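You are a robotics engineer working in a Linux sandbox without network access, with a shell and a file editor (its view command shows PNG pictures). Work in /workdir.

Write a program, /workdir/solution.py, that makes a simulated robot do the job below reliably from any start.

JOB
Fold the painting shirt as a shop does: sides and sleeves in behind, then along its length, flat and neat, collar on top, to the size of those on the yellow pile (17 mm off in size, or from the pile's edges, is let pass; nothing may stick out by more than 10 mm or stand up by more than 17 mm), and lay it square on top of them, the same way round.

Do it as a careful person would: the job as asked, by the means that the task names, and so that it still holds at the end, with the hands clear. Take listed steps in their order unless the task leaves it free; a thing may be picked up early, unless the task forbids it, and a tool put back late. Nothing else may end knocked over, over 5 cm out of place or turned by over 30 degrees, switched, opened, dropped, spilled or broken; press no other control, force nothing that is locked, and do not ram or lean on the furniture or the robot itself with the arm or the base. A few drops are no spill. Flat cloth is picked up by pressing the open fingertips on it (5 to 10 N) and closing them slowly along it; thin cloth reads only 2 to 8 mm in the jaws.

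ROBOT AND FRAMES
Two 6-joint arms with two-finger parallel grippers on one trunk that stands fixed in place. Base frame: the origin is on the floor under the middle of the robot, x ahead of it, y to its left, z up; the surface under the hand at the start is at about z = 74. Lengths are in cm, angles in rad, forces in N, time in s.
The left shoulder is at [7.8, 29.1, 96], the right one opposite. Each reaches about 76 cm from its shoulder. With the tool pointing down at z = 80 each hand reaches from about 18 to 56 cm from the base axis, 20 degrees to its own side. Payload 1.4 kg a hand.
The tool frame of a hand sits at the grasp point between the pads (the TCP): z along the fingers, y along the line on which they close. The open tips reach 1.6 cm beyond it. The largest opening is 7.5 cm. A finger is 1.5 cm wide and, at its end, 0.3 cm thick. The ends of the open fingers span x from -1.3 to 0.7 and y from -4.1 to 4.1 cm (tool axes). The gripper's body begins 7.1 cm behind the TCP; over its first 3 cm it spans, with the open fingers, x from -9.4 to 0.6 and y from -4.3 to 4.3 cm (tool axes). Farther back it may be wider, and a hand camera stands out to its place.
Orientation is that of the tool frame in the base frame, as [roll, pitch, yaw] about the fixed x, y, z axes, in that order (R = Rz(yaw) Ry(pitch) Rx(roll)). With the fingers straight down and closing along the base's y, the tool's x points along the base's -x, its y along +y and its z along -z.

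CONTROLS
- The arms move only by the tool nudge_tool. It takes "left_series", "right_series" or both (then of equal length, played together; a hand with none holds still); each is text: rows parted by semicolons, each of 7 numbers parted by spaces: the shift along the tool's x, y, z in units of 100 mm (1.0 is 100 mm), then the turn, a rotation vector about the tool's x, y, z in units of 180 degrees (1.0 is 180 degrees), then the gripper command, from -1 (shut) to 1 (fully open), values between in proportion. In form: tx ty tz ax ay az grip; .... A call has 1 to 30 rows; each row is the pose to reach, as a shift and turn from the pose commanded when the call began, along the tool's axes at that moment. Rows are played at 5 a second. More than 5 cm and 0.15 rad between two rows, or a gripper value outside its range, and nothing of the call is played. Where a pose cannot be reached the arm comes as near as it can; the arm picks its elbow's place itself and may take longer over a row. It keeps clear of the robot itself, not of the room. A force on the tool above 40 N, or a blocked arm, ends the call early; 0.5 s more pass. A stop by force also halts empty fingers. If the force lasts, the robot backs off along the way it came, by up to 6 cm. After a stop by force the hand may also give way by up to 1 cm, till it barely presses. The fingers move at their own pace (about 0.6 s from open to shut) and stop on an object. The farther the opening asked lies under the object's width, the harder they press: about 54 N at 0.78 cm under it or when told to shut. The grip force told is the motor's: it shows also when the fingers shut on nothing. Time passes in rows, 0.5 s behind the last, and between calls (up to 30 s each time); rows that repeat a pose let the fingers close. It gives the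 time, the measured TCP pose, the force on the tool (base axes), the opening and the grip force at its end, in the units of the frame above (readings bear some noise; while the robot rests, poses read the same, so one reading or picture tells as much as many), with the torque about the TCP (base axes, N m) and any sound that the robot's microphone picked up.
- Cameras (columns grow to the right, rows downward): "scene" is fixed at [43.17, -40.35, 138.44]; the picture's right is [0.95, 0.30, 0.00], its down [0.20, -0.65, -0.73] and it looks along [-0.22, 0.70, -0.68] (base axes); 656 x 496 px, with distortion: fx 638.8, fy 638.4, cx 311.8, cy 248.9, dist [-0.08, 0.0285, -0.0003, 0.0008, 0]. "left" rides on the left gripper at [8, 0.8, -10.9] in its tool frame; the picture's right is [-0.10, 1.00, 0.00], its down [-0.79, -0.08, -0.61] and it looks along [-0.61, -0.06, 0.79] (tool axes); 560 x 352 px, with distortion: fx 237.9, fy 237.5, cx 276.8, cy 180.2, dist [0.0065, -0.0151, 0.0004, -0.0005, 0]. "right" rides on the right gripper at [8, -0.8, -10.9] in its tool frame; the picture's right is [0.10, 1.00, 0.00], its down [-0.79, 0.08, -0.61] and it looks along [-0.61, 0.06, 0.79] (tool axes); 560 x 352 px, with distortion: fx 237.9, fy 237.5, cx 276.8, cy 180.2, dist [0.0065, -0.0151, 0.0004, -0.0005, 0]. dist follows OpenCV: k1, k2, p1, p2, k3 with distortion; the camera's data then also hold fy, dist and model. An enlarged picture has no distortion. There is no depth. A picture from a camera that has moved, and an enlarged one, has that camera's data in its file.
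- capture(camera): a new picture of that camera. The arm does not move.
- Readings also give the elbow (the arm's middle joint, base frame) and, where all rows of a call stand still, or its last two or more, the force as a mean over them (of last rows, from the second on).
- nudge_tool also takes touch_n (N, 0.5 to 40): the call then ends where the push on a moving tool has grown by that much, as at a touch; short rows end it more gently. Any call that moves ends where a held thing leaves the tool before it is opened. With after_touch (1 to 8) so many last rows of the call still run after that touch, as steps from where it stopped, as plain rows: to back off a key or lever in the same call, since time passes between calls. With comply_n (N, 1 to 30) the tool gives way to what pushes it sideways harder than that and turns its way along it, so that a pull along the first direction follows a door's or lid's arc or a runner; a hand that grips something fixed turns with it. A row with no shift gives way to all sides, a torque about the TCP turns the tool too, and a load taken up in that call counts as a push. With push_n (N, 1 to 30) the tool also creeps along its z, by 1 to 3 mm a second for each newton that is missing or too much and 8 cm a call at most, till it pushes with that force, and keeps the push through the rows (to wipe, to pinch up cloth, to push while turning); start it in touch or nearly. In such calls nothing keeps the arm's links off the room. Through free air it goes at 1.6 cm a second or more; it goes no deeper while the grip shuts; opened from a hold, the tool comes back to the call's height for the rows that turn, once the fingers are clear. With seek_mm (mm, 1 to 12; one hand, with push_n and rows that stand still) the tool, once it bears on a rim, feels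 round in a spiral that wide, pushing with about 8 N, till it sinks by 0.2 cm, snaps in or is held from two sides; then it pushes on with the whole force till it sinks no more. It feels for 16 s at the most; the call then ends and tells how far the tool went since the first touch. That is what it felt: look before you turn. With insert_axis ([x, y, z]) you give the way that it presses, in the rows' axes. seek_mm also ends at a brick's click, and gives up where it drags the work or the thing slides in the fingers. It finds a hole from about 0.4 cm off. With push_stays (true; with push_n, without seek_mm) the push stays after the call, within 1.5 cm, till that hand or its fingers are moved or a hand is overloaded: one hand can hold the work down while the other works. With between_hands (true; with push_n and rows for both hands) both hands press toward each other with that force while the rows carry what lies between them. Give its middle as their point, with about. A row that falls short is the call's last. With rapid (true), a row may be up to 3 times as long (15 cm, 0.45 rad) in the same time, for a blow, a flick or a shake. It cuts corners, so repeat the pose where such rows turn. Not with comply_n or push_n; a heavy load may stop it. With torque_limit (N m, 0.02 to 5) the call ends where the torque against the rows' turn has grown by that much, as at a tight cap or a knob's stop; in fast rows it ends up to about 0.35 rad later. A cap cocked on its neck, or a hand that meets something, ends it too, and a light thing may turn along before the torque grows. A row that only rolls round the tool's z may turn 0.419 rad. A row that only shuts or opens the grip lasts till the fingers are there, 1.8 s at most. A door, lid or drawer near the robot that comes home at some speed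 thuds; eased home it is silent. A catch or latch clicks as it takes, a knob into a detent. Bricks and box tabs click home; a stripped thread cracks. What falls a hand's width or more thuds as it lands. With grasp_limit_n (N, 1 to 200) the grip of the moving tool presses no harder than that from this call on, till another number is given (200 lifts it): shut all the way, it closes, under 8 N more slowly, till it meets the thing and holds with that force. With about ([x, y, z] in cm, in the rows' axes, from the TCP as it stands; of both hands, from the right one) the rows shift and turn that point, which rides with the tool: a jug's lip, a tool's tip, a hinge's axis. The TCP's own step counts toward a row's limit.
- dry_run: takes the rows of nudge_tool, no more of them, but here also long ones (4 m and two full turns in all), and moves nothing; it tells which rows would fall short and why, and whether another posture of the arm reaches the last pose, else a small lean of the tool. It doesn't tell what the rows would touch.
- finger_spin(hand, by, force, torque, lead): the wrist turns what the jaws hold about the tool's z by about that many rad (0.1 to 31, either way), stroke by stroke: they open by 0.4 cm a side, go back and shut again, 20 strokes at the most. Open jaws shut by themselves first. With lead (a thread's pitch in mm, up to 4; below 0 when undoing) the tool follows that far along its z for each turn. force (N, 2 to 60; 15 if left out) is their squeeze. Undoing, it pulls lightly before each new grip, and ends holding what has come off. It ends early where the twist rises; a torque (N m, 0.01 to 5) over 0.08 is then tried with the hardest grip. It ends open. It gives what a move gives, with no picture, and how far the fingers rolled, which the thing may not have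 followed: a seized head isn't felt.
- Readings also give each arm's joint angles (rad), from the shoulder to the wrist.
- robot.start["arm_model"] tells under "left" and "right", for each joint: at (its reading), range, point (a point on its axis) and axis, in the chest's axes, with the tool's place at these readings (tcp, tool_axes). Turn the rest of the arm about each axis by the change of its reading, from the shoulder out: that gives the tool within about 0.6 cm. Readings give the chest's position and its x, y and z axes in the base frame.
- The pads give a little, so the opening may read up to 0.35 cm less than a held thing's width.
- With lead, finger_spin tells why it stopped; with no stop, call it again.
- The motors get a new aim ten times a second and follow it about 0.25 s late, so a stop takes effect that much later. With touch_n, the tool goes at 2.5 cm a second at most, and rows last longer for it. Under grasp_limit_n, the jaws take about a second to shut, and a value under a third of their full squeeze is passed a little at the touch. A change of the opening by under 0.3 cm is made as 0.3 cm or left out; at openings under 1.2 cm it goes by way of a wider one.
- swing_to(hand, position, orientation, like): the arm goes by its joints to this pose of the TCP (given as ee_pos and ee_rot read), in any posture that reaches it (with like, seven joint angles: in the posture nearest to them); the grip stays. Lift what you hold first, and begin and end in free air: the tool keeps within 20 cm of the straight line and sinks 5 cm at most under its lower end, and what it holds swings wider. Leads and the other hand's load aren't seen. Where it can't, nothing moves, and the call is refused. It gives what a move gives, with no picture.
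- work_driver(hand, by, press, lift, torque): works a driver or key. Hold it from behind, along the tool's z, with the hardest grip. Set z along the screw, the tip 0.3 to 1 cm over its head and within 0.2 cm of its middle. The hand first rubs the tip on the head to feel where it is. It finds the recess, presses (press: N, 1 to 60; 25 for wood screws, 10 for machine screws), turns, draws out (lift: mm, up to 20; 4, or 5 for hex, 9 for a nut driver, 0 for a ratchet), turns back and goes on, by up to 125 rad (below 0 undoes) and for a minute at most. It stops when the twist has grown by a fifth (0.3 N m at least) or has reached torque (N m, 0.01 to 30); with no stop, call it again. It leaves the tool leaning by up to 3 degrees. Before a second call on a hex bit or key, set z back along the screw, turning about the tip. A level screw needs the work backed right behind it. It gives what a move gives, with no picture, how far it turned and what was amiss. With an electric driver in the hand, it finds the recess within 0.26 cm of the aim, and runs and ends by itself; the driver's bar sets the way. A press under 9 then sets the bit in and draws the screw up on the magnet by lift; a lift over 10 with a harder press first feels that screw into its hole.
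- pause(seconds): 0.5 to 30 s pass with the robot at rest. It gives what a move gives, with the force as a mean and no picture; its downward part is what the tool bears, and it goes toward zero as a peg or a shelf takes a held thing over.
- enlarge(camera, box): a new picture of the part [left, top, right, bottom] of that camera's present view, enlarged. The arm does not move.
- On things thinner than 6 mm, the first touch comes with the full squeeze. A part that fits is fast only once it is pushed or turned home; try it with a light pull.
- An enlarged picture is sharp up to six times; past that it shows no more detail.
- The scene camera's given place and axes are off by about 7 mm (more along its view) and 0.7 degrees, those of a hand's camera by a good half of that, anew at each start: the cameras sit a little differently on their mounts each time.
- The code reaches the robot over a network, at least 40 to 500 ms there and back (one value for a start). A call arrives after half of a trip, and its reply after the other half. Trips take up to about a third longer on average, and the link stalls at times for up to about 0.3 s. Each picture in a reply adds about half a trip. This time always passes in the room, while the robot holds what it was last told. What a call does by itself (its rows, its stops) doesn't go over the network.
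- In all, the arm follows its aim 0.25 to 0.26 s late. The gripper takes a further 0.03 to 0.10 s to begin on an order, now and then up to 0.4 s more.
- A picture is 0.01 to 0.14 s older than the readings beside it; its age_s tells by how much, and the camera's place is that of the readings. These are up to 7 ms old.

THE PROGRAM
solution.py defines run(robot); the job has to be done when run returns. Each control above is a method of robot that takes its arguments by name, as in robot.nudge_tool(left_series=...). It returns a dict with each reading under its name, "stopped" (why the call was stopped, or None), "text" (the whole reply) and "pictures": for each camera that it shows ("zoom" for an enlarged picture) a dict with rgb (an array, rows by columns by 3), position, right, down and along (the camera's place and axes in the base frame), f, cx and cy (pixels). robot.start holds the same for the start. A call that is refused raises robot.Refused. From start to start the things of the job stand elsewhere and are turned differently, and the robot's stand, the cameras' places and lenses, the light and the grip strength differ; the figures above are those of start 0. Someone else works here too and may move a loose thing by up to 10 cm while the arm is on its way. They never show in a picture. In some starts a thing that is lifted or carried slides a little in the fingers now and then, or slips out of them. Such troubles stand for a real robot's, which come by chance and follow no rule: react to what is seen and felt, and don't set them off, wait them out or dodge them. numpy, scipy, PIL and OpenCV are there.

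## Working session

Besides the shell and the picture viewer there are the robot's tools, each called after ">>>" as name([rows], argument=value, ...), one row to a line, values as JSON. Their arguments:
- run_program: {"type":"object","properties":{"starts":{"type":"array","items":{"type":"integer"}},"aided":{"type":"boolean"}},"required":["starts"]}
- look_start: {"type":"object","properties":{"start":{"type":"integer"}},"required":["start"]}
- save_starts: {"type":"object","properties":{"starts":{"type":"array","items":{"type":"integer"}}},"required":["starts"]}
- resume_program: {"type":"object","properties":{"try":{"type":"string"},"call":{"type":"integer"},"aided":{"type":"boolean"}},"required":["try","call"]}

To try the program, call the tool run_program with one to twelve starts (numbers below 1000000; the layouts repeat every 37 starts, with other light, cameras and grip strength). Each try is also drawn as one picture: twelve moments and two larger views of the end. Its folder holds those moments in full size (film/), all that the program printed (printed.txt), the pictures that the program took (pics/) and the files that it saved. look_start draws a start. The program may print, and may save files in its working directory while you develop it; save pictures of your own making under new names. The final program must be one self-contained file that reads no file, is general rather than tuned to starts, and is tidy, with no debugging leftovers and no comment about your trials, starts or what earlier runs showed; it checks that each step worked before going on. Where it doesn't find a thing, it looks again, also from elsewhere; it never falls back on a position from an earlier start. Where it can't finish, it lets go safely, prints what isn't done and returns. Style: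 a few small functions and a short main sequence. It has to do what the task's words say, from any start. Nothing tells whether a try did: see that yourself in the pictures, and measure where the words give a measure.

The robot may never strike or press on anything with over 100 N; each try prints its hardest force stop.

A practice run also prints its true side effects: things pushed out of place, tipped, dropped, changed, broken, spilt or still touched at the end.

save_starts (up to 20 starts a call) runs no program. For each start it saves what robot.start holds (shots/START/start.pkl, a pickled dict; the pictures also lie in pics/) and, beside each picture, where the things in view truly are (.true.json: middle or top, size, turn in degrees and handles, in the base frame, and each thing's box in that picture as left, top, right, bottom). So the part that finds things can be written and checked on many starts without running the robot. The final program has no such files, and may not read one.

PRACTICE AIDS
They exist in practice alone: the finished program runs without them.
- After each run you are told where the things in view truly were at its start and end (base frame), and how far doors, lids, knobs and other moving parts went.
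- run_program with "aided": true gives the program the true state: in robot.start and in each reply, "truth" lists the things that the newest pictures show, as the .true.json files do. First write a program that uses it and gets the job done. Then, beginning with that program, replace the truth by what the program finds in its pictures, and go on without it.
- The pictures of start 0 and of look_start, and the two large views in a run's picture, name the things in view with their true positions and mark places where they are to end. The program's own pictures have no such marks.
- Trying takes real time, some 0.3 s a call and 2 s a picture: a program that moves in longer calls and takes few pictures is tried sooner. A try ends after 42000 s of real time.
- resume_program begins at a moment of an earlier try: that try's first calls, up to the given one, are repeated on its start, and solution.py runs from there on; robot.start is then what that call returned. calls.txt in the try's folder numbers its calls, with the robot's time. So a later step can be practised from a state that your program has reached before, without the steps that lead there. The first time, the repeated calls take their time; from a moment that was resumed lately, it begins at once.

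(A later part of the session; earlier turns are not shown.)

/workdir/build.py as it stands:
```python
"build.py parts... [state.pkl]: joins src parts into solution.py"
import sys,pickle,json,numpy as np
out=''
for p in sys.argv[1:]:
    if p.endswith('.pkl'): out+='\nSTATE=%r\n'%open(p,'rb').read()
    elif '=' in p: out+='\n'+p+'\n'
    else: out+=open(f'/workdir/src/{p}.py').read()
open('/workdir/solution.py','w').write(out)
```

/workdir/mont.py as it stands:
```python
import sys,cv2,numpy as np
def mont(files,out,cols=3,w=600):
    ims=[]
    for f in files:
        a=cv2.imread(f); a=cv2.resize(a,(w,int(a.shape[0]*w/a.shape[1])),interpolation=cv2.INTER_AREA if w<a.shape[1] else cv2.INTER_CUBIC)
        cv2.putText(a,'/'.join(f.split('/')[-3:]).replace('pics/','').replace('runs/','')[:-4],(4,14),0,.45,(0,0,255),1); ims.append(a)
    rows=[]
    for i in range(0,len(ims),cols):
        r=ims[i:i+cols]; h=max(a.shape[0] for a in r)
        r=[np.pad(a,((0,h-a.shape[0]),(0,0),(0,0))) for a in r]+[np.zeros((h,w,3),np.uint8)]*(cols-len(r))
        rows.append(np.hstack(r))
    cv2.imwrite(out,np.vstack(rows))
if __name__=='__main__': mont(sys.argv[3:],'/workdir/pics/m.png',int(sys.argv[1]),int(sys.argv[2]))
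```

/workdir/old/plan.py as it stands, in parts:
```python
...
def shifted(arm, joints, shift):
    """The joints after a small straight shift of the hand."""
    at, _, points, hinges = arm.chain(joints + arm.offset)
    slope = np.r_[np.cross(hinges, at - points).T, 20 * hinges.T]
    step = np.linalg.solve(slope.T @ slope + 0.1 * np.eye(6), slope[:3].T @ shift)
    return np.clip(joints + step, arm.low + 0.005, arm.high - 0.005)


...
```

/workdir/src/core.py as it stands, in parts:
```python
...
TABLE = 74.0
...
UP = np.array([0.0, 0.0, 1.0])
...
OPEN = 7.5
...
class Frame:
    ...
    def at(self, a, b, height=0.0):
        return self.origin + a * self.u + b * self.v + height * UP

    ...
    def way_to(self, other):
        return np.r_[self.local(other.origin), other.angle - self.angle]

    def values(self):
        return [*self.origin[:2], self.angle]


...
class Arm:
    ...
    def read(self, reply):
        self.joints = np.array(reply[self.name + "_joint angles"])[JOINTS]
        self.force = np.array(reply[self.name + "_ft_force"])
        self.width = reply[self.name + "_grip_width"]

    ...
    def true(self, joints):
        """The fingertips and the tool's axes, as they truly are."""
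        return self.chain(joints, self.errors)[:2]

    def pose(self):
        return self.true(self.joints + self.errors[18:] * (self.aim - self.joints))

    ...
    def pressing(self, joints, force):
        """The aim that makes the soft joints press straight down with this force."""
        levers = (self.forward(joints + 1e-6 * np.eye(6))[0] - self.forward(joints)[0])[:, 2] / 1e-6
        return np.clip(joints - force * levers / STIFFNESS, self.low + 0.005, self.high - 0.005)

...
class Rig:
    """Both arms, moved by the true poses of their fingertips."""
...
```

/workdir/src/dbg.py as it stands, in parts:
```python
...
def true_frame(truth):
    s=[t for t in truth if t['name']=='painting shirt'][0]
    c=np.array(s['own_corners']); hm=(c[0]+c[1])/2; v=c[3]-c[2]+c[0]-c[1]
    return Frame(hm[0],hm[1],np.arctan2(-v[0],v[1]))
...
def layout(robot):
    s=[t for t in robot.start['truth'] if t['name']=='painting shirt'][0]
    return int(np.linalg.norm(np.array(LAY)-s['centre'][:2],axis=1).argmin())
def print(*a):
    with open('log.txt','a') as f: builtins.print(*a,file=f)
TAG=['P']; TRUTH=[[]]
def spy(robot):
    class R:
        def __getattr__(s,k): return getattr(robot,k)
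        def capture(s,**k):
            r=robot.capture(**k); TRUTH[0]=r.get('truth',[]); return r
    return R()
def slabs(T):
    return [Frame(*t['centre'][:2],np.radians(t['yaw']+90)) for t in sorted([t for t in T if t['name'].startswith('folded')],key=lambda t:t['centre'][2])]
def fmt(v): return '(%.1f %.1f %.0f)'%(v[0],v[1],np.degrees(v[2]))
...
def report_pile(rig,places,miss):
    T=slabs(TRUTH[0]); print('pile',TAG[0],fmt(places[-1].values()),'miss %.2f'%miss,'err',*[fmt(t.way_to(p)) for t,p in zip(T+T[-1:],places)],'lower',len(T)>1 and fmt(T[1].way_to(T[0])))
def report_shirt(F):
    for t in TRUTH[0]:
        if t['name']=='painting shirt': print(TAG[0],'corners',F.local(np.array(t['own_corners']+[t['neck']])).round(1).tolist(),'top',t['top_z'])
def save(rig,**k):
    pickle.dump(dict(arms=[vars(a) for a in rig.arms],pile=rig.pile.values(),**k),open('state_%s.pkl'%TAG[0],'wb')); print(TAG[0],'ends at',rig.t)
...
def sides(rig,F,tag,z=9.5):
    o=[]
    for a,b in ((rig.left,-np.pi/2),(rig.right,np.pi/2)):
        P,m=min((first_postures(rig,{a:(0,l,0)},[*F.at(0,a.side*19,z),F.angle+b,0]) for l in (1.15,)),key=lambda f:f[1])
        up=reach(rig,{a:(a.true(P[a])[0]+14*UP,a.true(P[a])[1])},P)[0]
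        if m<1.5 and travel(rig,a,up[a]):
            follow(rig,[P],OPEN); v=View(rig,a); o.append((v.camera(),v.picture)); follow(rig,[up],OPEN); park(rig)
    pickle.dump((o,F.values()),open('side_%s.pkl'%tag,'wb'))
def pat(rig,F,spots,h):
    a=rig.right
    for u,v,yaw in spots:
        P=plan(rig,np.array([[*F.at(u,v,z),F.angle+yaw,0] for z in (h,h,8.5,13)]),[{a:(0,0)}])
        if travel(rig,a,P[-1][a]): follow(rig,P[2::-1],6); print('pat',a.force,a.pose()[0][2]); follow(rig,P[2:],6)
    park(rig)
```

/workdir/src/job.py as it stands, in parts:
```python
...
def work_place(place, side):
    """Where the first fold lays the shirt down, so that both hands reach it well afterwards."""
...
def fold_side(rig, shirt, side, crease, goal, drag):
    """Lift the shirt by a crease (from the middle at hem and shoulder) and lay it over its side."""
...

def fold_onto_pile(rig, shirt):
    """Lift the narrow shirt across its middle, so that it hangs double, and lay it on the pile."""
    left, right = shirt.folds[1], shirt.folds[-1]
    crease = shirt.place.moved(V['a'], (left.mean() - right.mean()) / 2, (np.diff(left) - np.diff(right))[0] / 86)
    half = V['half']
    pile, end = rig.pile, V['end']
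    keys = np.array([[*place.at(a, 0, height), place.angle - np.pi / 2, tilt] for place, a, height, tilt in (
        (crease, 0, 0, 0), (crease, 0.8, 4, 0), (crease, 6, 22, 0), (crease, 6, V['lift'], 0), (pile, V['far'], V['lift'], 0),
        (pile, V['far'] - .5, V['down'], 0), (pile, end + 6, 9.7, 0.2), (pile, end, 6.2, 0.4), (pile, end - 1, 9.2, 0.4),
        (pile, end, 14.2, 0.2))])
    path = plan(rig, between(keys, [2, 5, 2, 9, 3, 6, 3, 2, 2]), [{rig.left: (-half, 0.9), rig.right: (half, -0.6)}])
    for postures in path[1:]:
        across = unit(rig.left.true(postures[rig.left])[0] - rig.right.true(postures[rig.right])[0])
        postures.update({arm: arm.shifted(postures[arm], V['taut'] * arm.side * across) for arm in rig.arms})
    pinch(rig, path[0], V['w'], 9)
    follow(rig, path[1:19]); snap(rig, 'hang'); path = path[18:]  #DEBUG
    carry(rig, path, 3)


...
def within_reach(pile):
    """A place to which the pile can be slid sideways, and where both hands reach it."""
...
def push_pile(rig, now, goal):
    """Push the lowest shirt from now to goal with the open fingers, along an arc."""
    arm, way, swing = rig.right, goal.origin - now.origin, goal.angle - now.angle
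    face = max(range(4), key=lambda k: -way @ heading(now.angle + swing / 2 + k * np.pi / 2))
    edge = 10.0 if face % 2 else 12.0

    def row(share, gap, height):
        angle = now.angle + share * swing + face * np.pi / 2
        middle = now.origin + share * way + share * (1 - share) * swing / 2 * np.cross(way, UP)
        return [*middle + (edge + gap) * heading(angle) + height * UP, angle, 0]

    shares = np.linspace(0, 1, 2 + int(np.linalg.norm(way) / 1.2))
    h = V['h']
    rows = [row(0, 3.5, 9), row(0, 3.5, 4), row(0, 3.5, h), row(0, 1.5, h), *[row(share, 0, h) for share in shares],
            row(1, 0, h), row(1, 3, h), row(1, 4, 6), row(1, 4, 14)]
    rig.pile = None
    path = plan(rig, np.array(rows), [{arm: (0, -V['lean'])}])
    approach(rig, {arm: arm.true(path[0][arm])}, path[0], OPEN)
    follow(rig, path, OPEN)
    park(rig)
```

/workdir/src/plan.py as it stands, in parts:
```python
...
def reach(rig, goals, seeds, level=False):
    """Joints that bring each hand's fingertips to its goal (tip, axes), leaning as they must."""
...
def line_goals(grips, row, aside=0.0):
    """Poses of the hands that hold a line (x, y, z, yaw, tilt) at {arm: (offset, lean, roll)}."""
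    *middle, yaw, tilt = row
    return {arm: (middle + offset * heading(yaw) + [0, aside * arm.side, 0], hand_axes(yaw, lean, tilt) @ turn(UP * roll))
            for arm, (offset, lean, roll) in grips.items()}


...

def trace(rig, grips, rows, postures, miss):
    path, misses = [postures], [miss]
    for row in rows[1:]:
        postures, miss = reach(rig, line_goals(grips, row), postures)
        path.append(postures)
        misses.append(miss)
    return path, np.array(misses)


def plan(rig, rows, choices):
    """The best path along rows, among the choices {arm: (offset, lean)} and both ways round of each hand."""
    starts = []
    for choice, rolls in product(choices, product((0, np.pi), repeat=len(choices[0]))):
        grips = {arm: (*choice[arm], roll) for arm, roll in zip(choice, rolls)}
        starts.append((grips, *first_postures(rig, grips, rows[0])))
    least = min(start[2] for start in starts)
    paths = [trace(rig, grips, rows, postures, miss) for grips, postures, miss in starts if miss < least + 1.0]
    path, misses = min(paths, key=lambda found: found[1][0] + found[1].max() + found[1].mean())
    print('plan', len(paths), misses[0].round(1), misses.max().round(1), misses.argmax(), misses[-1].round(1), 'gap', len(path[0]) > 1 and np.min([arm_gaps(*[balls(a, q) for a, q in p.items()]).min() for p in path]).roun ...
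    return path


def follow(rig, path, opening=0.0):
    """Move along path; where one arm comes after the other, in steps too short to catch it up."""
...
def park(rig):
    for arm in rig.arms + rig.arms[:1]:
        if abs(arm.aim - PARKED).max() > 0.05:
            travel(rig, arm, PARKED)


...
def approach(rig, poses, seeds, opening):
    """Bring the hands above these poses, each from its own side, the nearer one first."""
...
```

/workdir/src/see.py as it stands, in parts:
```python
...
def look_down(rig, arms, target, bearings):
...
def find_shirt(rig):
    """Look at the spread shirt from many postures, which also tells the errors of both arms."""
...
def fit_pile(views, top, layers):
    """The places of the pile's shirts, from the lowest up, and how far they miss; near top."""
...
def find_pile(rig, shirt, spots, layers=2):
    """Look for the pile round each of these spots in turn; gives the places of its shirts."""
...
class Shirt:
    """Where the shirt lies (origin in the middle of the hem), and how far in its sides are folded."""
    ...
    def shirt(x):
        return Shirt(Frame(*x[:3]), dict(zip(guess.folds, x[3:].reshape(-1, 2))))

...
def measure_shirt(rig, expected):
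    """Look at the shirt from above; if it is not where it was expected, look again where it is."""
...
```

View /workdir/pics/S.png

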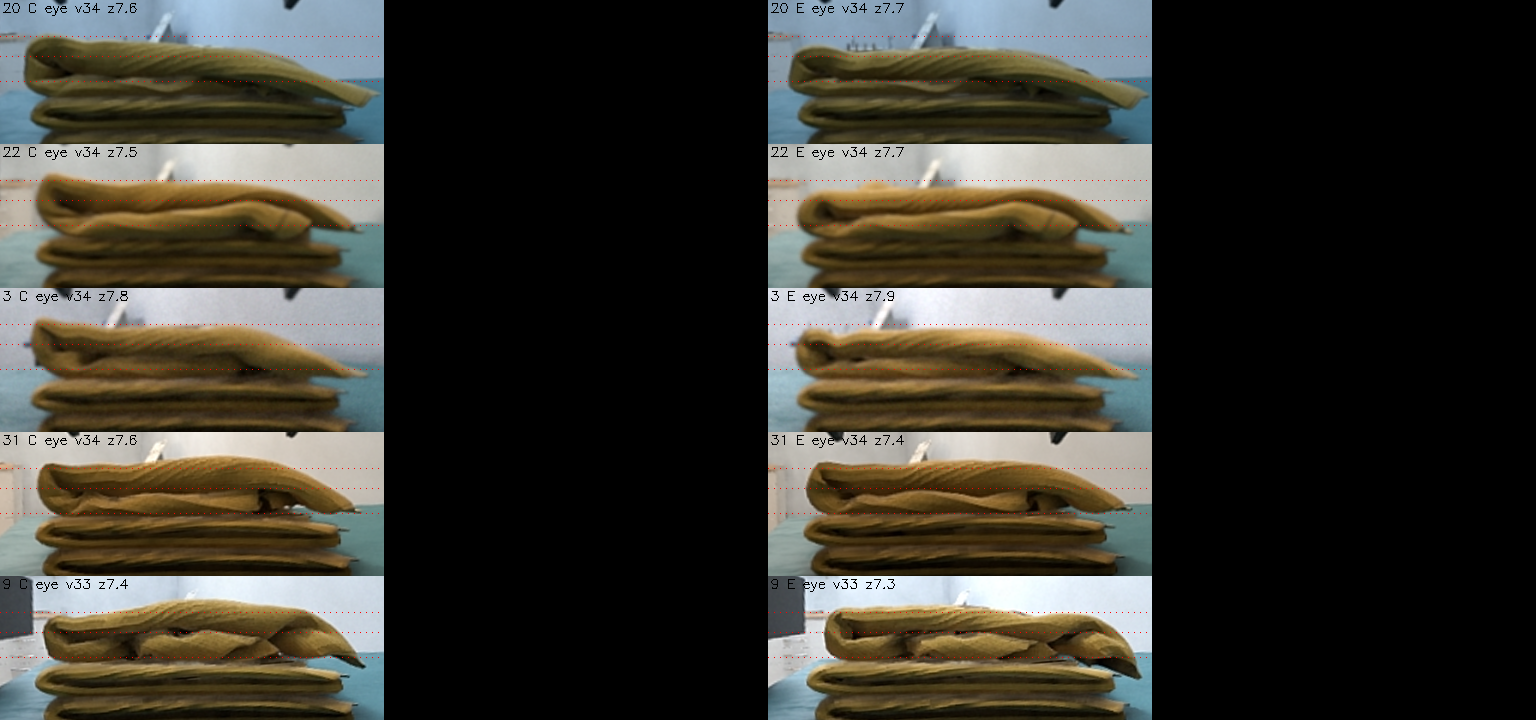

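```bash
cd /workdir && export OMP_NUM_THREADS=1 && python crop.py 022 B 12 -1 0 4.6 && python crop.py 022 A 12 -1 0 4.6 && python mont.py 4 400 runs/022_*/s_hang_scene.png && ls -d runs/022_* | tr '\n' ' '; cat crop.py
```

```text
runs/022_start14 runs/022_start20 runs/022_start22 runs/022_start23 runs/022_start3 runs/022_start31 runs/022_start32 runs/022_start34 runs/022_start4 runs/022_start6 runs/022_start8 runs/022_start9 "crop.py RUN TAG [cols] [view index] [z] [k]: top views round the cloth, one per start"
import sys,glob,pickle,cv2,numpy as np
A=sys.argv; run,tag=A[1:3]; cols=int(A[3]) if len(A)>3 else 6; ims=[]
for f in sorted(glob.glob(f'/workdir/runs/{run}_start*/views_{tag}.pkl')):
    (eye,view),p=pickle.load(open(f,'rb'))[int(A[4]) if len(A)>4 else -1]; t=f.split('_')[-1][:-4]; big=t[0] in 'AB'
    m=p['target']; z=float(A[5]) if len(A)>5 and float(A[5]) else m[2]+.5; hx,hy,k=(26,16,7.5) if big else (16,16,11)
    if len(A)>6: k=float(A[6])
    a,b=np.meshgrid(m[0]-np.arange(-hx,hx,1/k),m[1]-np.arange(-hy,hy,1/k),indexing='ij')
    Y=(np.stack([a,b,a*0+z],-1)-eye)@view; n=Y[...,:2]/np.maximum(Y[...,2:],1e-3); r=np.minimum((n*n).sum(-1),3); d=p['dist']; n=n*(1+d[0]*r+d[1]*r*r)[...,None]
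    im=cv2.remap(p['rgb'][...,::-1].copy(),np.float32(n[...,0]*p['f']+p['cx']),np.float32(n[...,1]*p['fy']+p['cy']),cv2.INTER_CUBIC)
    cv2.putText(im,f.split('/')[-2]+' '+t,(4,14),0,.5,(0,0,255),1); ims.append(im)
ims+=[ims[0]*0]*(-len(ims)%cols)
cv2.imwrite('/workdir/pics/%s.png'%tag[0],np.vstack([np.hstack(ims[i:i+cols]) for i in range(0,len(ims),cols)]))
```

View /workdir/pics/B.png

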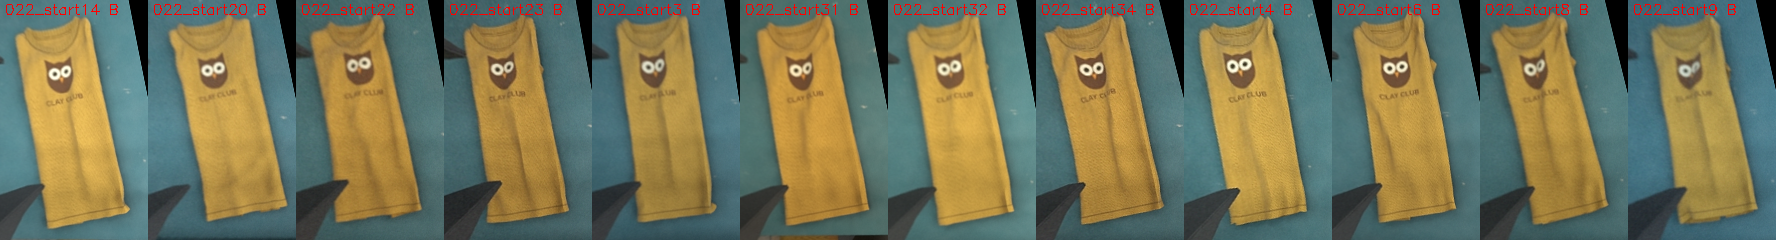

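View /workdir/pics/m.png

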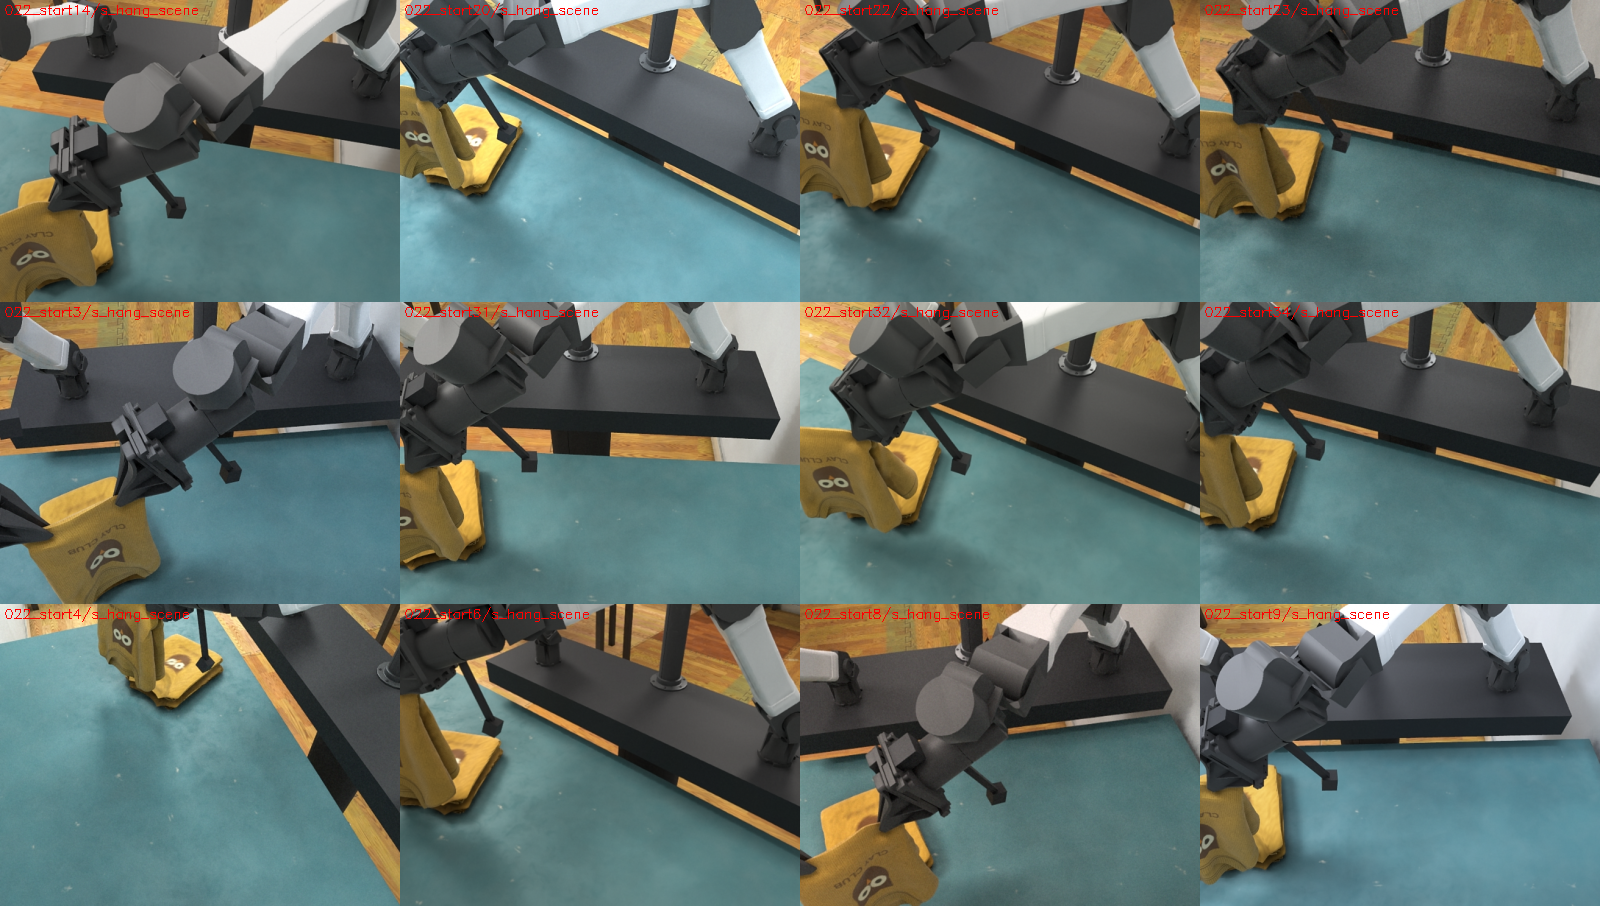

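```bash
cd /workdir && for s in 20 3 31; do grep "^pat" runs/022_start$s/log.txt | awk '{printf "%s ", $0} END {print ""}' | sed -E 's/([0-9]\.[0-9])[0-9]+/\1/g'; done; for s in 14 22 32 34 8 6; do echo == $s; grep -E "^pile|^near" runs/022_start$s/log.txt; done
```

```text
pat [-1.2 -0.9  3.7] 79.3 pat [-0.8  0.3  3.7] 79.2 pat [-0.4 -0.2  3.5] 79.3 pat [-1.3 -0.6  3.6] 79.4 pat [-0.1  0.4  3.2] 79.4 pat [-1.2 -1.1  3. ] 79.4 
pat [-4.3 -0.8 11.9] 78.8 pat [-1.4 -0.1  5.4] 78.9 pat [-3.   0.5  4.9] 79.0 pat [-1.7  0.1  3.6] 78.9 pat [-1.  -0.3  5.2] 79.1 pat [-0.3  0.2  4.7] 79.0 
pat [-2.6 -3.1 10. ] 78.9 pat [-2.   0.1  9.6] 79.0 pat [-0.8  0.   5.5] 79.0 pat [-1.3 -1.3  5.7] 79.1 pat [-2.4 -0.4  4.6] 79.2 pat [-0.8 -0.6  5.5] 79.1 
== 14
pile P (44.0 -45.9 -25) miss 0.20 err (-1.1 -1.6 2) (-1.0 -0.8 -1) lower (0.7 0.7 -3)
pile P (44.2 -45.9 -24) miss 0.16 err (-1.1 -1.6 2) (-0.8 -0.8 -0) lower (0.7 0.7 -3)
near (45.0 -25.0 22)
pile N (45.6 -26.2 23) miss 0.15 err (-1.4 0.1 2) (-0.9 -0.2 0) lower (0.7 -0.3 -2)
pile C (45.5 -26.4 24) miss 0.27 err (-1.8 0.2 3) (-0.9 -0.3 1) (-1.0 -0.3 1) lower (0.7 -0.3 -2)
pile D (44.7 -44.9 -25) miss 0.42 err (-2.2 -5.8 -9) (-0.8 -1.2 1) (-0.8 -1.3 1) lower (0.2 5.1 12)
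== 22
pile P (32.3 -40.5 -21) miss 0.12 err (-1.4 -1.0 3) (-0.6 -0.2 1) lower (0.7 0.7 -3)
pile P (32.3 -40.4 -21) miss 0.15 err (-1.3 -0.8 4) (-0.6 0.0 1) lower (0.7 0.7 -3)
near (34.0 -25.0 12)
pile N (34.7 -26.1 14) miss 0.11 err (-1.9 -0.4 2) (-0.6 0.3 1) lower (1.3 0.6 -1)
pile C (35.7 -26.5 12) miss 0.52 err (-1.9 -0.7 0) (0.3 -0.3 -1) (0.3 -0.3 -1) lower (1.3 0.6 -1)
pile E (35.8 -26.2 13) miss 0.44 err (-1.9 -0.6 1) (0.4 -0.1 -0) (0.4 -0.1 -0) lower (1.3 0.6 -1)
pile D (34.5 -41.1 -25) miss 0.54 err (-1.3 -0.8 0) (0.6 -0.7 -2) (0.6 -0.7 -2) lower (0.7 0.3 -1)
== 32
pile P (31.6 -45.8 -27) miss 0.18 err (-1.7 -1.7 2) (-1.1 -0.9 -0) lower (0.5 0.7 -2)
pile P (31.4 -45.9 -26) miss 0.14 err (-1.7 -1.9 3) (-1.2 -1.1 1) lower (0.5 0.7 -2)
near (33.5 -25.0 15)
pile N (35.0 -25.9 16) miss 0.13 err (-2.8 -0.8 1) (-1.4 -0.3 1) lower (1.2 0.5 0)
pile C (35.8 -25.3 20) miss 0.48 err (-2.6 -0.5 3) (-0.5 0.2 5) (-0.5 0.2 5) lower (1.2 0.5 0)
pile D (33.3 -46.9 -29) miss 0.41 err (-1.7 -2.1 0) (-0.1 -1.6 0) (-0.1 -1.6 0) lower (0.7 0.5 0)
== 34
pile P (35.5 -37.2 -15) miss 0.15 err (-0.0 -0.1 3) (1.0 0.2 1) lower (1.0 0.3 -2)
near (35.8 -25.0 12)
pile N (36.6 -26.0 13) miss 0.15 err (-0.3 -1.1 1) (0.7 -0.3 1) lower (1.2 0.7 0)
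pile C (36.7 -26.7 10) miss 0.40 err (-1.3 -1.9 -3) (0.6 -1.0 -2) (0.6 -1.1 -2) lower (1.2 0.7 0)
pile D (36.6 -36.6 -18) miss 0.38 err (-0.9 -0.6 -3) (0.7 -0.6 -3) (0.7 -0.6 -3) lower (1.0 -0.3 0)
== 8
pile P (33.6 -45.3 -30) miss 0.18 err (-0.9 -1.1 3) (-0.4 -0.2 -0) lower (0.5 0.7 -3)
pile P (33.3 -45.4 -30) miss 0.17 err (-1.1 -1.2 3) (-0.5 -0.4 0) lower (0.5 0.7 -3)
near (36.0 -25.0 15)
pile N (37.2 -26.0 17) miss 0.10 err (-1.6 -0.4 0) (-0.6 0.1 1) lower (1.2 0.4 0)
pile C (37.6 -25.5 20) miss 0.34 err (-2.1 -0.3 4) (-0.1 0.4 4) (-0.1 0.4 4) lower (1.2 0.4 0)
pile D (35.9 -45.5 -27) miss 0.46 err (-1.2 -0.5 5) (0.3 -0.0 4) (0.4 -0.1 4) lower (0.5 0.4 -1)
== 6
pile P (43.0 -38.8 -5) miss 0.15 err (-1.8 -0.6 2) (-1.1 -0.5 0) lower (1.0 -0.0 -2)
pile P (42.9 -38.9 -5) miss 0.18 err (-1.9 -0.7 2) (-1.1 -0.6 -0) lower (1.0 -0.0 -2)
near (40.7 -25.0 25)
pile N (41.7 -25.8 26) miss 0.22 err (-1.8 0.5 0) (-1.2 -0.1 0) lower (0.8 -0.3 -1)
pile C (42.8 -25.3 29) miss 0.42 err (-1.7 0.5 3) (-0.1 -0.2 3) (0.1 -0.1 3) lower (0.8 -0.3 -1)
pile D (45.6 -38.4 -7) miss 0.67 err (-1.8 -1.1 -3) (0.0 -1.4 -3) (0.2 -1.2 -3) lower (1.1 0.2 1)
```

View /workdir/runs/022_start14/film.png

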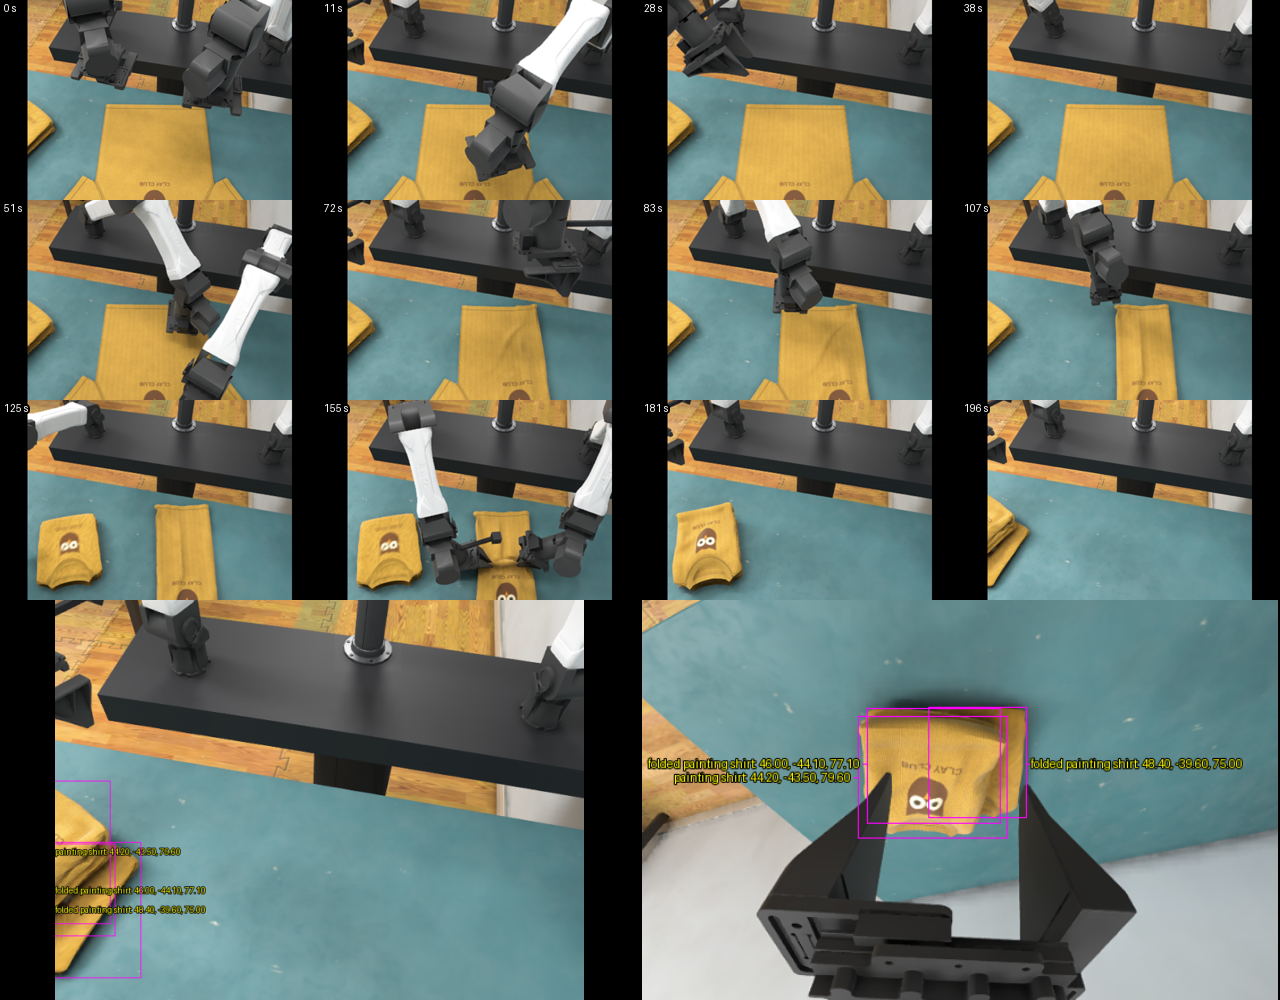

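```bash
cd /workdir && for s in 14 20 22 23 3 31 32 34 4 6 8 9; do echo -n "$s $(grep 'shirt err' runs/022_start$s/log.txt | cut -c10-) "; grep -E "^[ABC] corners" runs/022_start$s/log.txt | sed -E 's/corners//; s/top.*//; s/[][]//g; s/, / /g' | awk '{printf "| %s hem %s,%s %s,%s sl %s,%s %s,%s n %s,%s", $1,$2,$3,$4,$5,$6,$7,$8,$9,$10,$11}'; echo; done
```

```text
14  (-0.3 0.2 -0) | A hem -0.3,2.3 0.3,-17.0 sl 35.2,-25.1 34.2,-6.1 n 42.7,0.4| B hem 0.3,3.8 1.3,-1.4 sl 35.0,6.5 33.3,-6.9 n 42.9,-0.2| C hem 6.4,3.3 6.6,-3.7 sl 3.3,6.0 3.4,0.3 n 9.9,0.3
20  (-0.3 0.3 0) | A hem 0.5,16.8 0.7,-2.6 sl 34.7,5.5 35.6,24.7 n 43.0,-0.7| B hem 0.4,-0.1 0.2,-5.1 sl 34.4,4.8 34.8,-6.8 n 42.6,-0.2| C hem 6.0,1.3 8.3,-3.1 sl 2.7,1.4 5.8,-4.9 n 11.0,0.6
22  (-0.5 0.2 0) | A hem 0.8,2.8 0.5,-16.6 sl 35.2,-25.6 34.7,-4.3 n 43.6,-0.3| B hem 0.5,5.5 -0.2,-1.5 sl 33.5,3.4 33.6,-2.7 n 42.6,-0.2| C hem 7.6,7.3 6.9,-8.7 sl 4.9,4.3 3.2,-0.9 n 11.4,-2.1
23  (0.6 0.0 0) | A hem 0.1,2.9 -0.0,-16.7 sl 34.7,-25.2 33.6,-5.2 n 42.9,-0.1| B hem -0.6,2.2 -0.5,-3.1 sl 33.9,3.4 32.5,-6.4 n 42.0,-0.2| C hem 7.3,5.6 4.9,-1.3 sl 4.2,4.8 5.7,-3.2 n 10.9,-1.4
3  (0.3 0.2 0) | A hem 0.2,1.5 0.1,-16.8 sl 35.0,-25.5 33.0,-3.9 n 42.9,-0.2| B hem -0.4,1.0 -0.3,-3.6 sl 33.5,1.8 32.7,-5.8 n 42.1,-0.4| C hem 8.0,2.0 5.7,-4.0 sl 3.2,3.9 3.7,-2.6 n 10.9,0.3
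31  (0.1 -0.0 1) | A hem -0.1,1.8 -0.3,-16.3 sl 34.4,-25.6 34.0,-7.4 n 42.8,-0.3| B hem 0.4,5.2 0.3,-0.4 sl 34.7,3.7 33.7,-8.0 n 42.6,-1.5| C hem 7.5,4.1 6.1,-7.0 sl 5.2,3.9 4.9,-5.1 n 10.8,-1.9
32  (-1.2 0.1 -0) | A hem 1.3,1.3 1.6,-17.4 sl 36.6,-25.4 35.3,-5.7 n 44.3,0.1| B hem 1.4,1.3 1.9,-1.2 sl 36.4,3.5 35.0,-5.8 n 44.0,0.1| C hem 6.7,11.2 7.7,-5.5 sl 5.9,4.5 7.1,-1.3 n 11.8,-0.6
34  (1.2 -0.0 0) | A hem -0.8,2.5 -0.8,-16.3 sl 34.2,-25.2 34.1,-6.2 n 41.7,0.3| B hem -1.1,2.7 -0.7,-2.9 sl 34.1,4.5 32.9,-7.5 n 41.4,0.3| C hem 6.3,5.4 4.4,-5.3 sl 5.1,2.3 2.8,-0.9 n 10.3,-1.2
4  (-0.9 0.1 1) | A hem 1.4,0.7 0.8,-16.6 sl 35.4,-25.7 34.0,-3.5 n 43.9,-0.7| B hem 1.1,4.0 1.2,0.7 sl 36.5,2.7 32.6,-4.7 n 43.0,-1.5| C hem 8.0,2.5 6.9,-4.7 sl 7.5,0.0 3.7,-4.8 n 11.2,-1.8
6  (-0.6 0.1 -0) | A hem 0.1,2.8 0.9,-17.0 sl 35.8,-25.6 33.6,-5.9 n 43.7,-0.1| B hem 0.3,3.3 1.1,-0.0 sl 35.6,4.3 33.5,-7.6 n 43.3,-0.2| C hem 8.0,5.3 5.2,-9.4 sl 10.1,-8.4 7.6,-1.8 n 11.7,0.3
8  (-0.3 0.4 -0) | A hem 0.2,-0.3 0.7,-16.4 sl 35.5,-25.5 34.1,-6.1 n 43.1,0.0| B hem 0.4,0.4 0.5,-1.9 sl 34.7,3.0 33.8,-7.2 n 42.6,-1.4| C hem 7.1,3.5 7.8,-2.3 sl 7.0,3.6 6.8,-3.4 n 10.6,0.8
9  (-1.1 0.2 1) | A hem 0.7,1.9 1.2,-16.4 sl 35.8,-26.2 34.0,-5.2 n 44.3,-0.9| B hem 0.8,1.6 1.0,-1.9 sl 35.6,2.2 33.1,-7.6 n 43.6,-1.7| C hem 6.0,3.2 5.3,-1.7 sl 5.0,3.1 4.9,-3.3 n 11.9,-1.1
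```

View /workdir/pics/A.png

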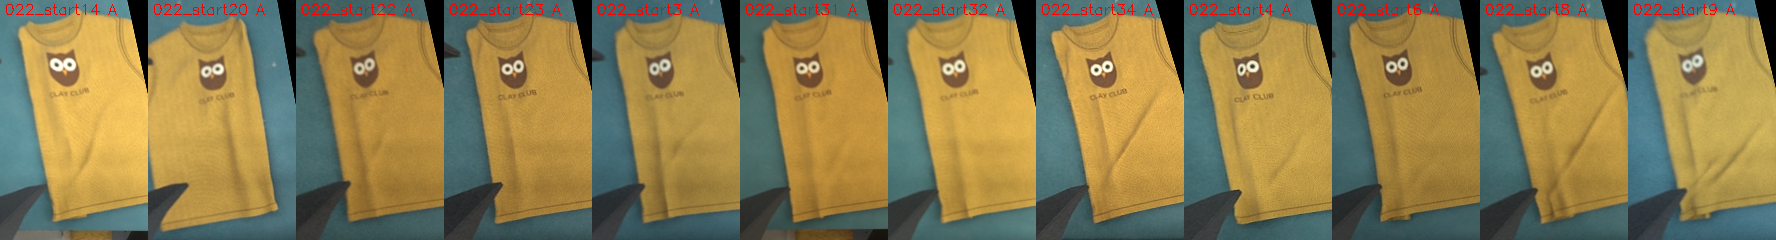

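```bash
cd /workdir && python mont.py 4 400 runs/022_*/s_hang_right.png
```

```text
(no output)
```

View /workdir/pics/m.png

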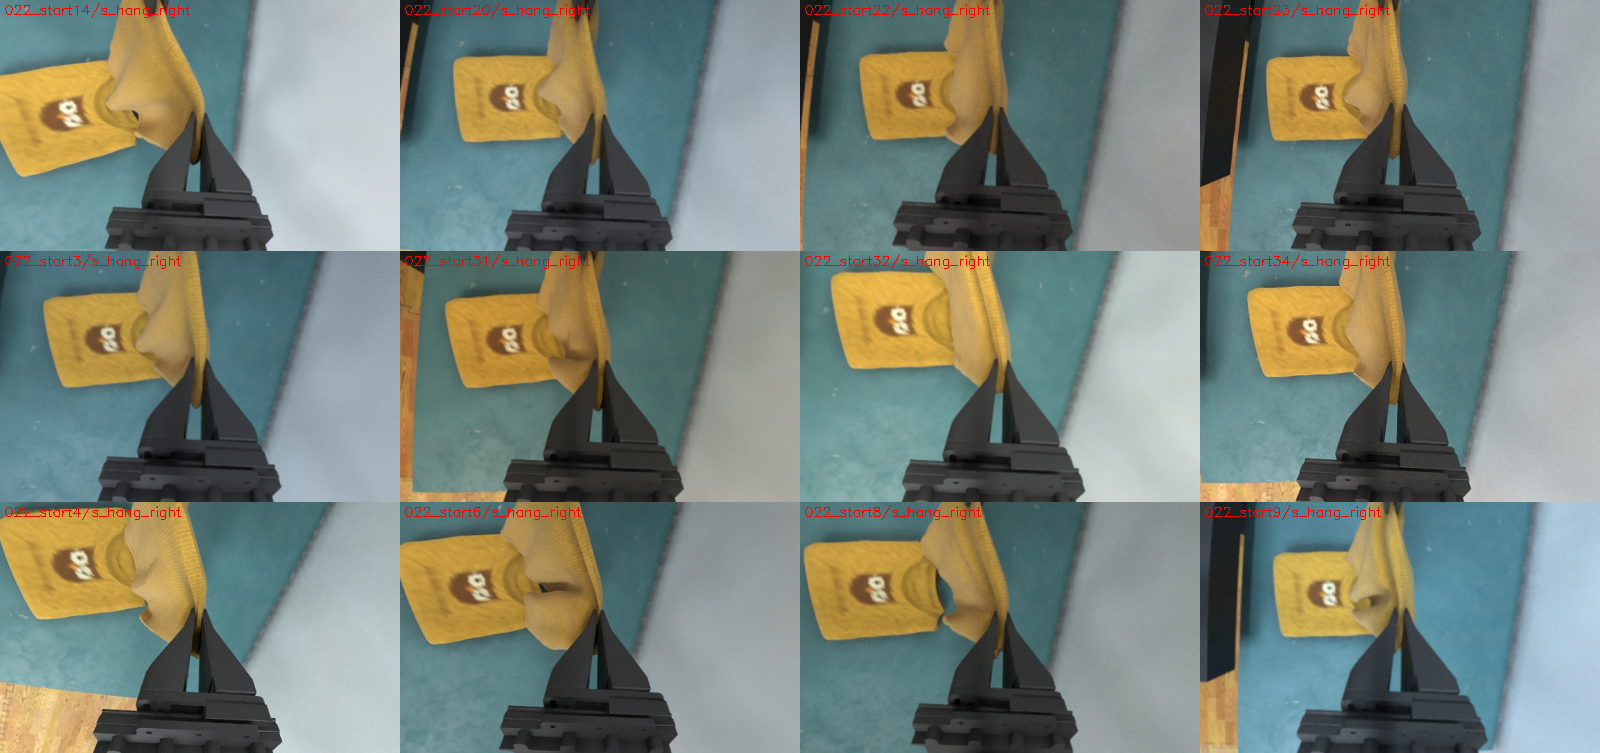

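```bash
cd /workdir && export OMP_NUM_THREADS=1 && python - <<'E'
import re
p='src/job.py'; t=open(p).read()
t=t.replace('''    follow(rig, path, OPEN)
    park(rig)
''','''    follow(rig, path[:2], OPEN)
    for first in range(2, len(path), 3):
        sag = (arm.true(arm.aim)[0] - arm.pose()[0]) * UP
        print('push %.1f %.1f' % (arm.pose()[0][2] - TABLE, sag[2]), arm.force)  #DEBUG
        follow(rig, [{arm: arm.shifted(postures[arm], sag)} for postures in path[first:first + 3]], OPEN)
    park(rig)
''')
t=t.replace('''def fold_onto_pile''','''def pat(rig, arm, place, spots, height, force):
    """Press the open fingertips down on each spot (along, across, direction of the crease)."""
    rows = [[*place.at(a, b, height), place.angle + direction + np.pi / 2, 0] for a, b, direction in spots]
    path = plan(rig, np.array(rows), [{arm: (0, 0)}], level=True)
    approach(rig, {arm: arm.true(path[0][arm])}, path[0], 5)
    for postures in path:
        above, near = [arm.shifted(postures[arm], up * UP) for up in (5.5, 1.5)]
        follow(rig, [{arm: joints} for joints in (above, above, near, postures[arm], arm.pressing(postures[arm], force))], 5)
        print('pat %.1f %.1f' % (arm.force[2], arm.pose()[0][2] - TABLE))  #DEBUG
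        follow(rig, [{arm: near}, {arm: above}], 5)
    follow(rig, [{arm: arm.shifted(arm.aim, 6 * UP)}], 5)
    park(rig)


def fold_onto_pile''')
open(p,'w').write(t)
p='src/plan.py'; t=open(p).read()
t=t.replace("def trace(rig, grips, rows, postures, miss):","def trace(rig, grips, rows, postures, miss, level):").replace("reach(rig, line_goals(grips, row), postures)","reach(rig, line_goals(grips, row), postures, level)")
t=t.replace("def plan(rig, rows, choices):","def plan(rig, rows, choices, level=False):").replace("trace(rig, grips, rows, postures, miss) for","trace(rig, grips, rows, postures, miss, level) for")
open(p,'w').write(t)
p='src/dbg.py'; t=open(p).read(); t=t[:t.index('def pat(')]; open(p,'w').write(t)
E
cat > src/e1.py <<'E'
V={}
BASE=dict(c1=(9.2,9),c2=(8.2,8),drag=2.5,a=21.2,half=4,end=-9.6,lift=28,far=11,down=26,taut=.8,w=5,h=1.0,lean=.25,pa=0,pb=0,pc=6,F=9)
VAR={4:dict(pb=6),20:dict(pa=6,pb=6),22:dict(pb=15),23:dict(pa=12,pb=12,pc=15),31:dict(pb=6,w=7),32:dict(pb=6,half=3),
     34:dict(w=7,F=12),6:dict(w=6,F=14),8:dict(w=6,half=6.3),9:dict(half=6.3,pb=6),14:dict(w=7.4,half=3.3),3:dict(taut=1.8,w=6)}
def check(rig,pile):
    views=look_down(rig,[rig.right],pile.at(0,0,5),(.7,-.7)); report_pile(rig,*fit_pile(views,pile,3)); report_shirt(slabs(TRUTH[0])[1])
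def crease(rig,shirt,side,f):
    h,s=shirt.folds[side]
    pat(rig,rig.left if side>0 else rig.right,shirt.place,[(a,side*(h+(s-h)*a/42-1.3),0) for a in (4,14,24,31,38)],.5,f)
def run(robot):
    robot=spy(robot); rig=Rig(robot); V.update(BASE); V.update(VAR.get(layout(robot),{})); print(VAR.get(layout(robot))); t=time.time()
    try:
        TAG[0]='P'; shirt=Shirt(find_shirt(rig),{}); print('shirt err',fmt(true_frame(robot.start['truth']).way_to(shirt.place)))
        home=find_pile(rig,shirt,[np.array([38,-40,74.])]); save(rig)
        side=-1 if shirt.place.origin[1]>13 and shirt.place.origin[0]<26 else 1
        TAG[0]='A'; shirt=fold_side(rig,shirt,side,V['c1'],work_place(shirt.place,side),V['drag']); report_shirt(shirt.place)
        if V['pa']: TAG[0]='A2'; crease(rig,shirt,side,V['pa']); shirt=measure_shirt(rig,shirt); report_shirt(shirt.place)
        TAG[0]='B'; shirt=fold_side(rig,shirt,-side,V['c2'],shirt.place,V['drag']); report_shirt(shirt.place)
        if V['pb']: TAG[0]='B2'; crease(rig,shirt,1,V['pb']); crease(rig,shirt,-1,V['pb']); shirt=measure_shirt(rig,shirt); report_shirt(shirt.place)
        TAG[0]='N'; near=within_reach(home[0]); print('near',fmt(near.values()))
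        if near is not home[0]: push_pile(rig,home[0],near)
        pile=find_pile(rig,shirt,[near.origin]); save(rig,shirt=(shirt.place.values(),shirt.folds))
        TAG[0]='C'; fold_onto_pile(rig,shirt); check(rig,pile[1]); save(rig); sides(rig,pile[1],'C')
        TAG[0]='E'; pat(rig,rig.right,pile[1],[(4,7,0),(-5,7,0),(-5,-7,0),(4,-7,0)],5,V['pc']); pat(rig,rig.right,pile[1],[(-9.7,4.5,1.57),(-9.7,-4.5,1.57)],5,V['pc']); check(rig,pile[1]); sides(rig,pile[1],'E')
        if near is not home[0]:
            TAG[0]='D'; push_pile(rig,pile[0],home[0]); check(rig,home[1])
    except (Failed,robot.Refused) as e: print('FAIL',e)
    print('real',time.time()-t)
E
sed -i "s/pinch(rig, path\[0\], V\['w'\], 9)/pinch(rig, path[0], V['w'], V['F'])/" src/job.py
python build.py core plan see job dbg e1 && (python mock.py 4 20 22 23 31 32 > m1.txt & python mock.py 34 6 8 9 14 3 > m2.txt; wait); cat m1.txt m2.txt | cut -c1-230
```

```text
 4 3.7/3.7@0 g2 | 1.4/2.4@9 g3 | 0.0/0.6@4 | 0.0/10.3@4 | 0.8/1.5@18 g5 | 0.0/0.0@2 | 0.0/0.0@1 | 
 20 1.4/1.8@6 g3 | 0.0/1.7@4 | 0.9/1.2@9 g4 | 1.0/1.0@0 | 0.0/1.9@4 | 0.0/0.0@0 | 0.6/1.0@18 g5 | 0.0/0.0@2 | 0.0/0.0@1 | 0.0/0.0@18 | 
 22 1.3/1.4@22 g3 | 1.1/1.5@9 g5 | 0.0/0.3@4 | 0.0/2.5@4 | 0.0/0.0@21 | 0.6/0.8@18 g5 | 0.0/0.0@2 | 0.0/0.0@1 | 0.0/0.0@21 | 
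 23 1.0/1.4@22 g4 | 0.5/0.5@0 | 1.0/1.5@9 g5 | 0.0/0.3@4 | 0.0/2.2@4 | 0.0/0.0@0 | 0.6/1.2@30 g5 | 0.0/0.0@2 | 0.0/0.0@1 | 0.0/0.0@0 | 
 31 1.4/1.4@23 g3 | 1.1/1.5@9 g4 | 0.0/0.3@4 | 0.0/2.5@4 | 0.0/0.0@14 | 0.6/1.1@18 g5 | 0.0/0.0@2 | 0.0/0.0@0 | 0.0/0.0@14 | 
 32 1.3/1.3@0 g3 | 1.0/1.5@9 g5 | 0.0/0.3@4 | 0.0/2.8@4 | 0.0/0.0@25 | 0.9/1.0@18 g4 | 0.0/0.0@2 | 0.0/0.0@1 | 0.0/0.0@25 | 
 34 1.1/1.4@23 g4 | 0.9/1.5@9 g4 | 0.0/0.0@19 | 0.6/0.8@18 g5 | 0.0/0.0@2 | 0.0/0.0@1 | 0.0/0.0@19 | 
 6 1.8/1.8@0 g2 | 1.1/1.7@9 g4 | 0.0/0.1@20 | 0.6/1.5@18 g5 | 0.0/0.0@2 | 0.0/0.0@1 | 0.0/0.0@20 | 
 8 0.4/1.2@23 g5 | 0.9/1.3@9 g5 | 0.0/0.0@25 | 0.2/1.0@18 g8 | 0.0/0.0@2 | 0.0/0.0@1 | 0.0/0.0@25 | 
 9 1.6/1.7@6 g2 | 1.2/1.8@9 g3 | 0.0/0.2@4 | 0.0/3.4@4 | 0.0/0.0@0 | 0.2/1.2@30 g8 | 0.0/0.0@2 | 0.0/0.0@1 | 0.0/0.0@0 | 
 14 1.2/1.4@22 g3 | 1.0/1.5@9 g5 | 0.0/0.1@24 | 0.8/1.8@18 g4 | 0.0/0.0@3 | 0.0/0.0@1 | 0.0/0.0@25 | 
 3 1.2/1.6@6 g4 | 1.0/1.5@9 g5 | 0.0/0.0@0 | 0.6/1.1@18 g5 | 0.0/0.0@2 | 0.0/0.0@0 | 0.0/0.0@26 | 
```

```bash
cd /workdir && export OMP_NUM_THREADS=1 && sed -i 's/pat(rig,rig.left if side>0 else rig.right,/pat(rig,rig.left,/' src/e1.py && python build.py core plan see job dbg e1 && (python mock.py 4 20  > m1.txt & python mock.py 9 32 > m2.txt; wait); cat m1.txt m2.txt | cut -c1-230
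```

```text
 4 3.7/3.7@0 g2 | 1.4/2.4@9 g3 | 0.0/0.6@4 | 0.0/1.2@4 | 0.8/1.5@18 g5 | 0.0/0.0@2 | 0.0/0.0@1 | 
 20 1.4/1.8@6 g3 | 0.0/1.0@4 | 0.9/1.2@9 g4 | 1.0/1.0@0 | 0.0/0.8@4 | 0.0/0.0@0 | 0.6/1.0@18 g5 | 0.0/0.0@2 | 0.0/0.0@1 | 0.0/0.0@18 | 
 9 1.6/1.7@6 g2 | 1.2/1.8@9 g3 | 0.0/0.2@4 | 0.0/0.9@4 | 0.0/0.0@0 | 0.2/1.2@30 g8 | 0.0/0.0@2 | 0.0/0.0@1 | 0.0/0.0@0 | 
 32 1.3/1.3@0 g3 | 1.0/1.5@9 g5 | 0.0/0.3@4 | 0.0/1.0@4 | 0.0/0.0@25 | 0.9/1.0@18 g4 | 0.0/0.0@2 | 0.0/0.0@1 | 0.0/0.0@25 | 
```

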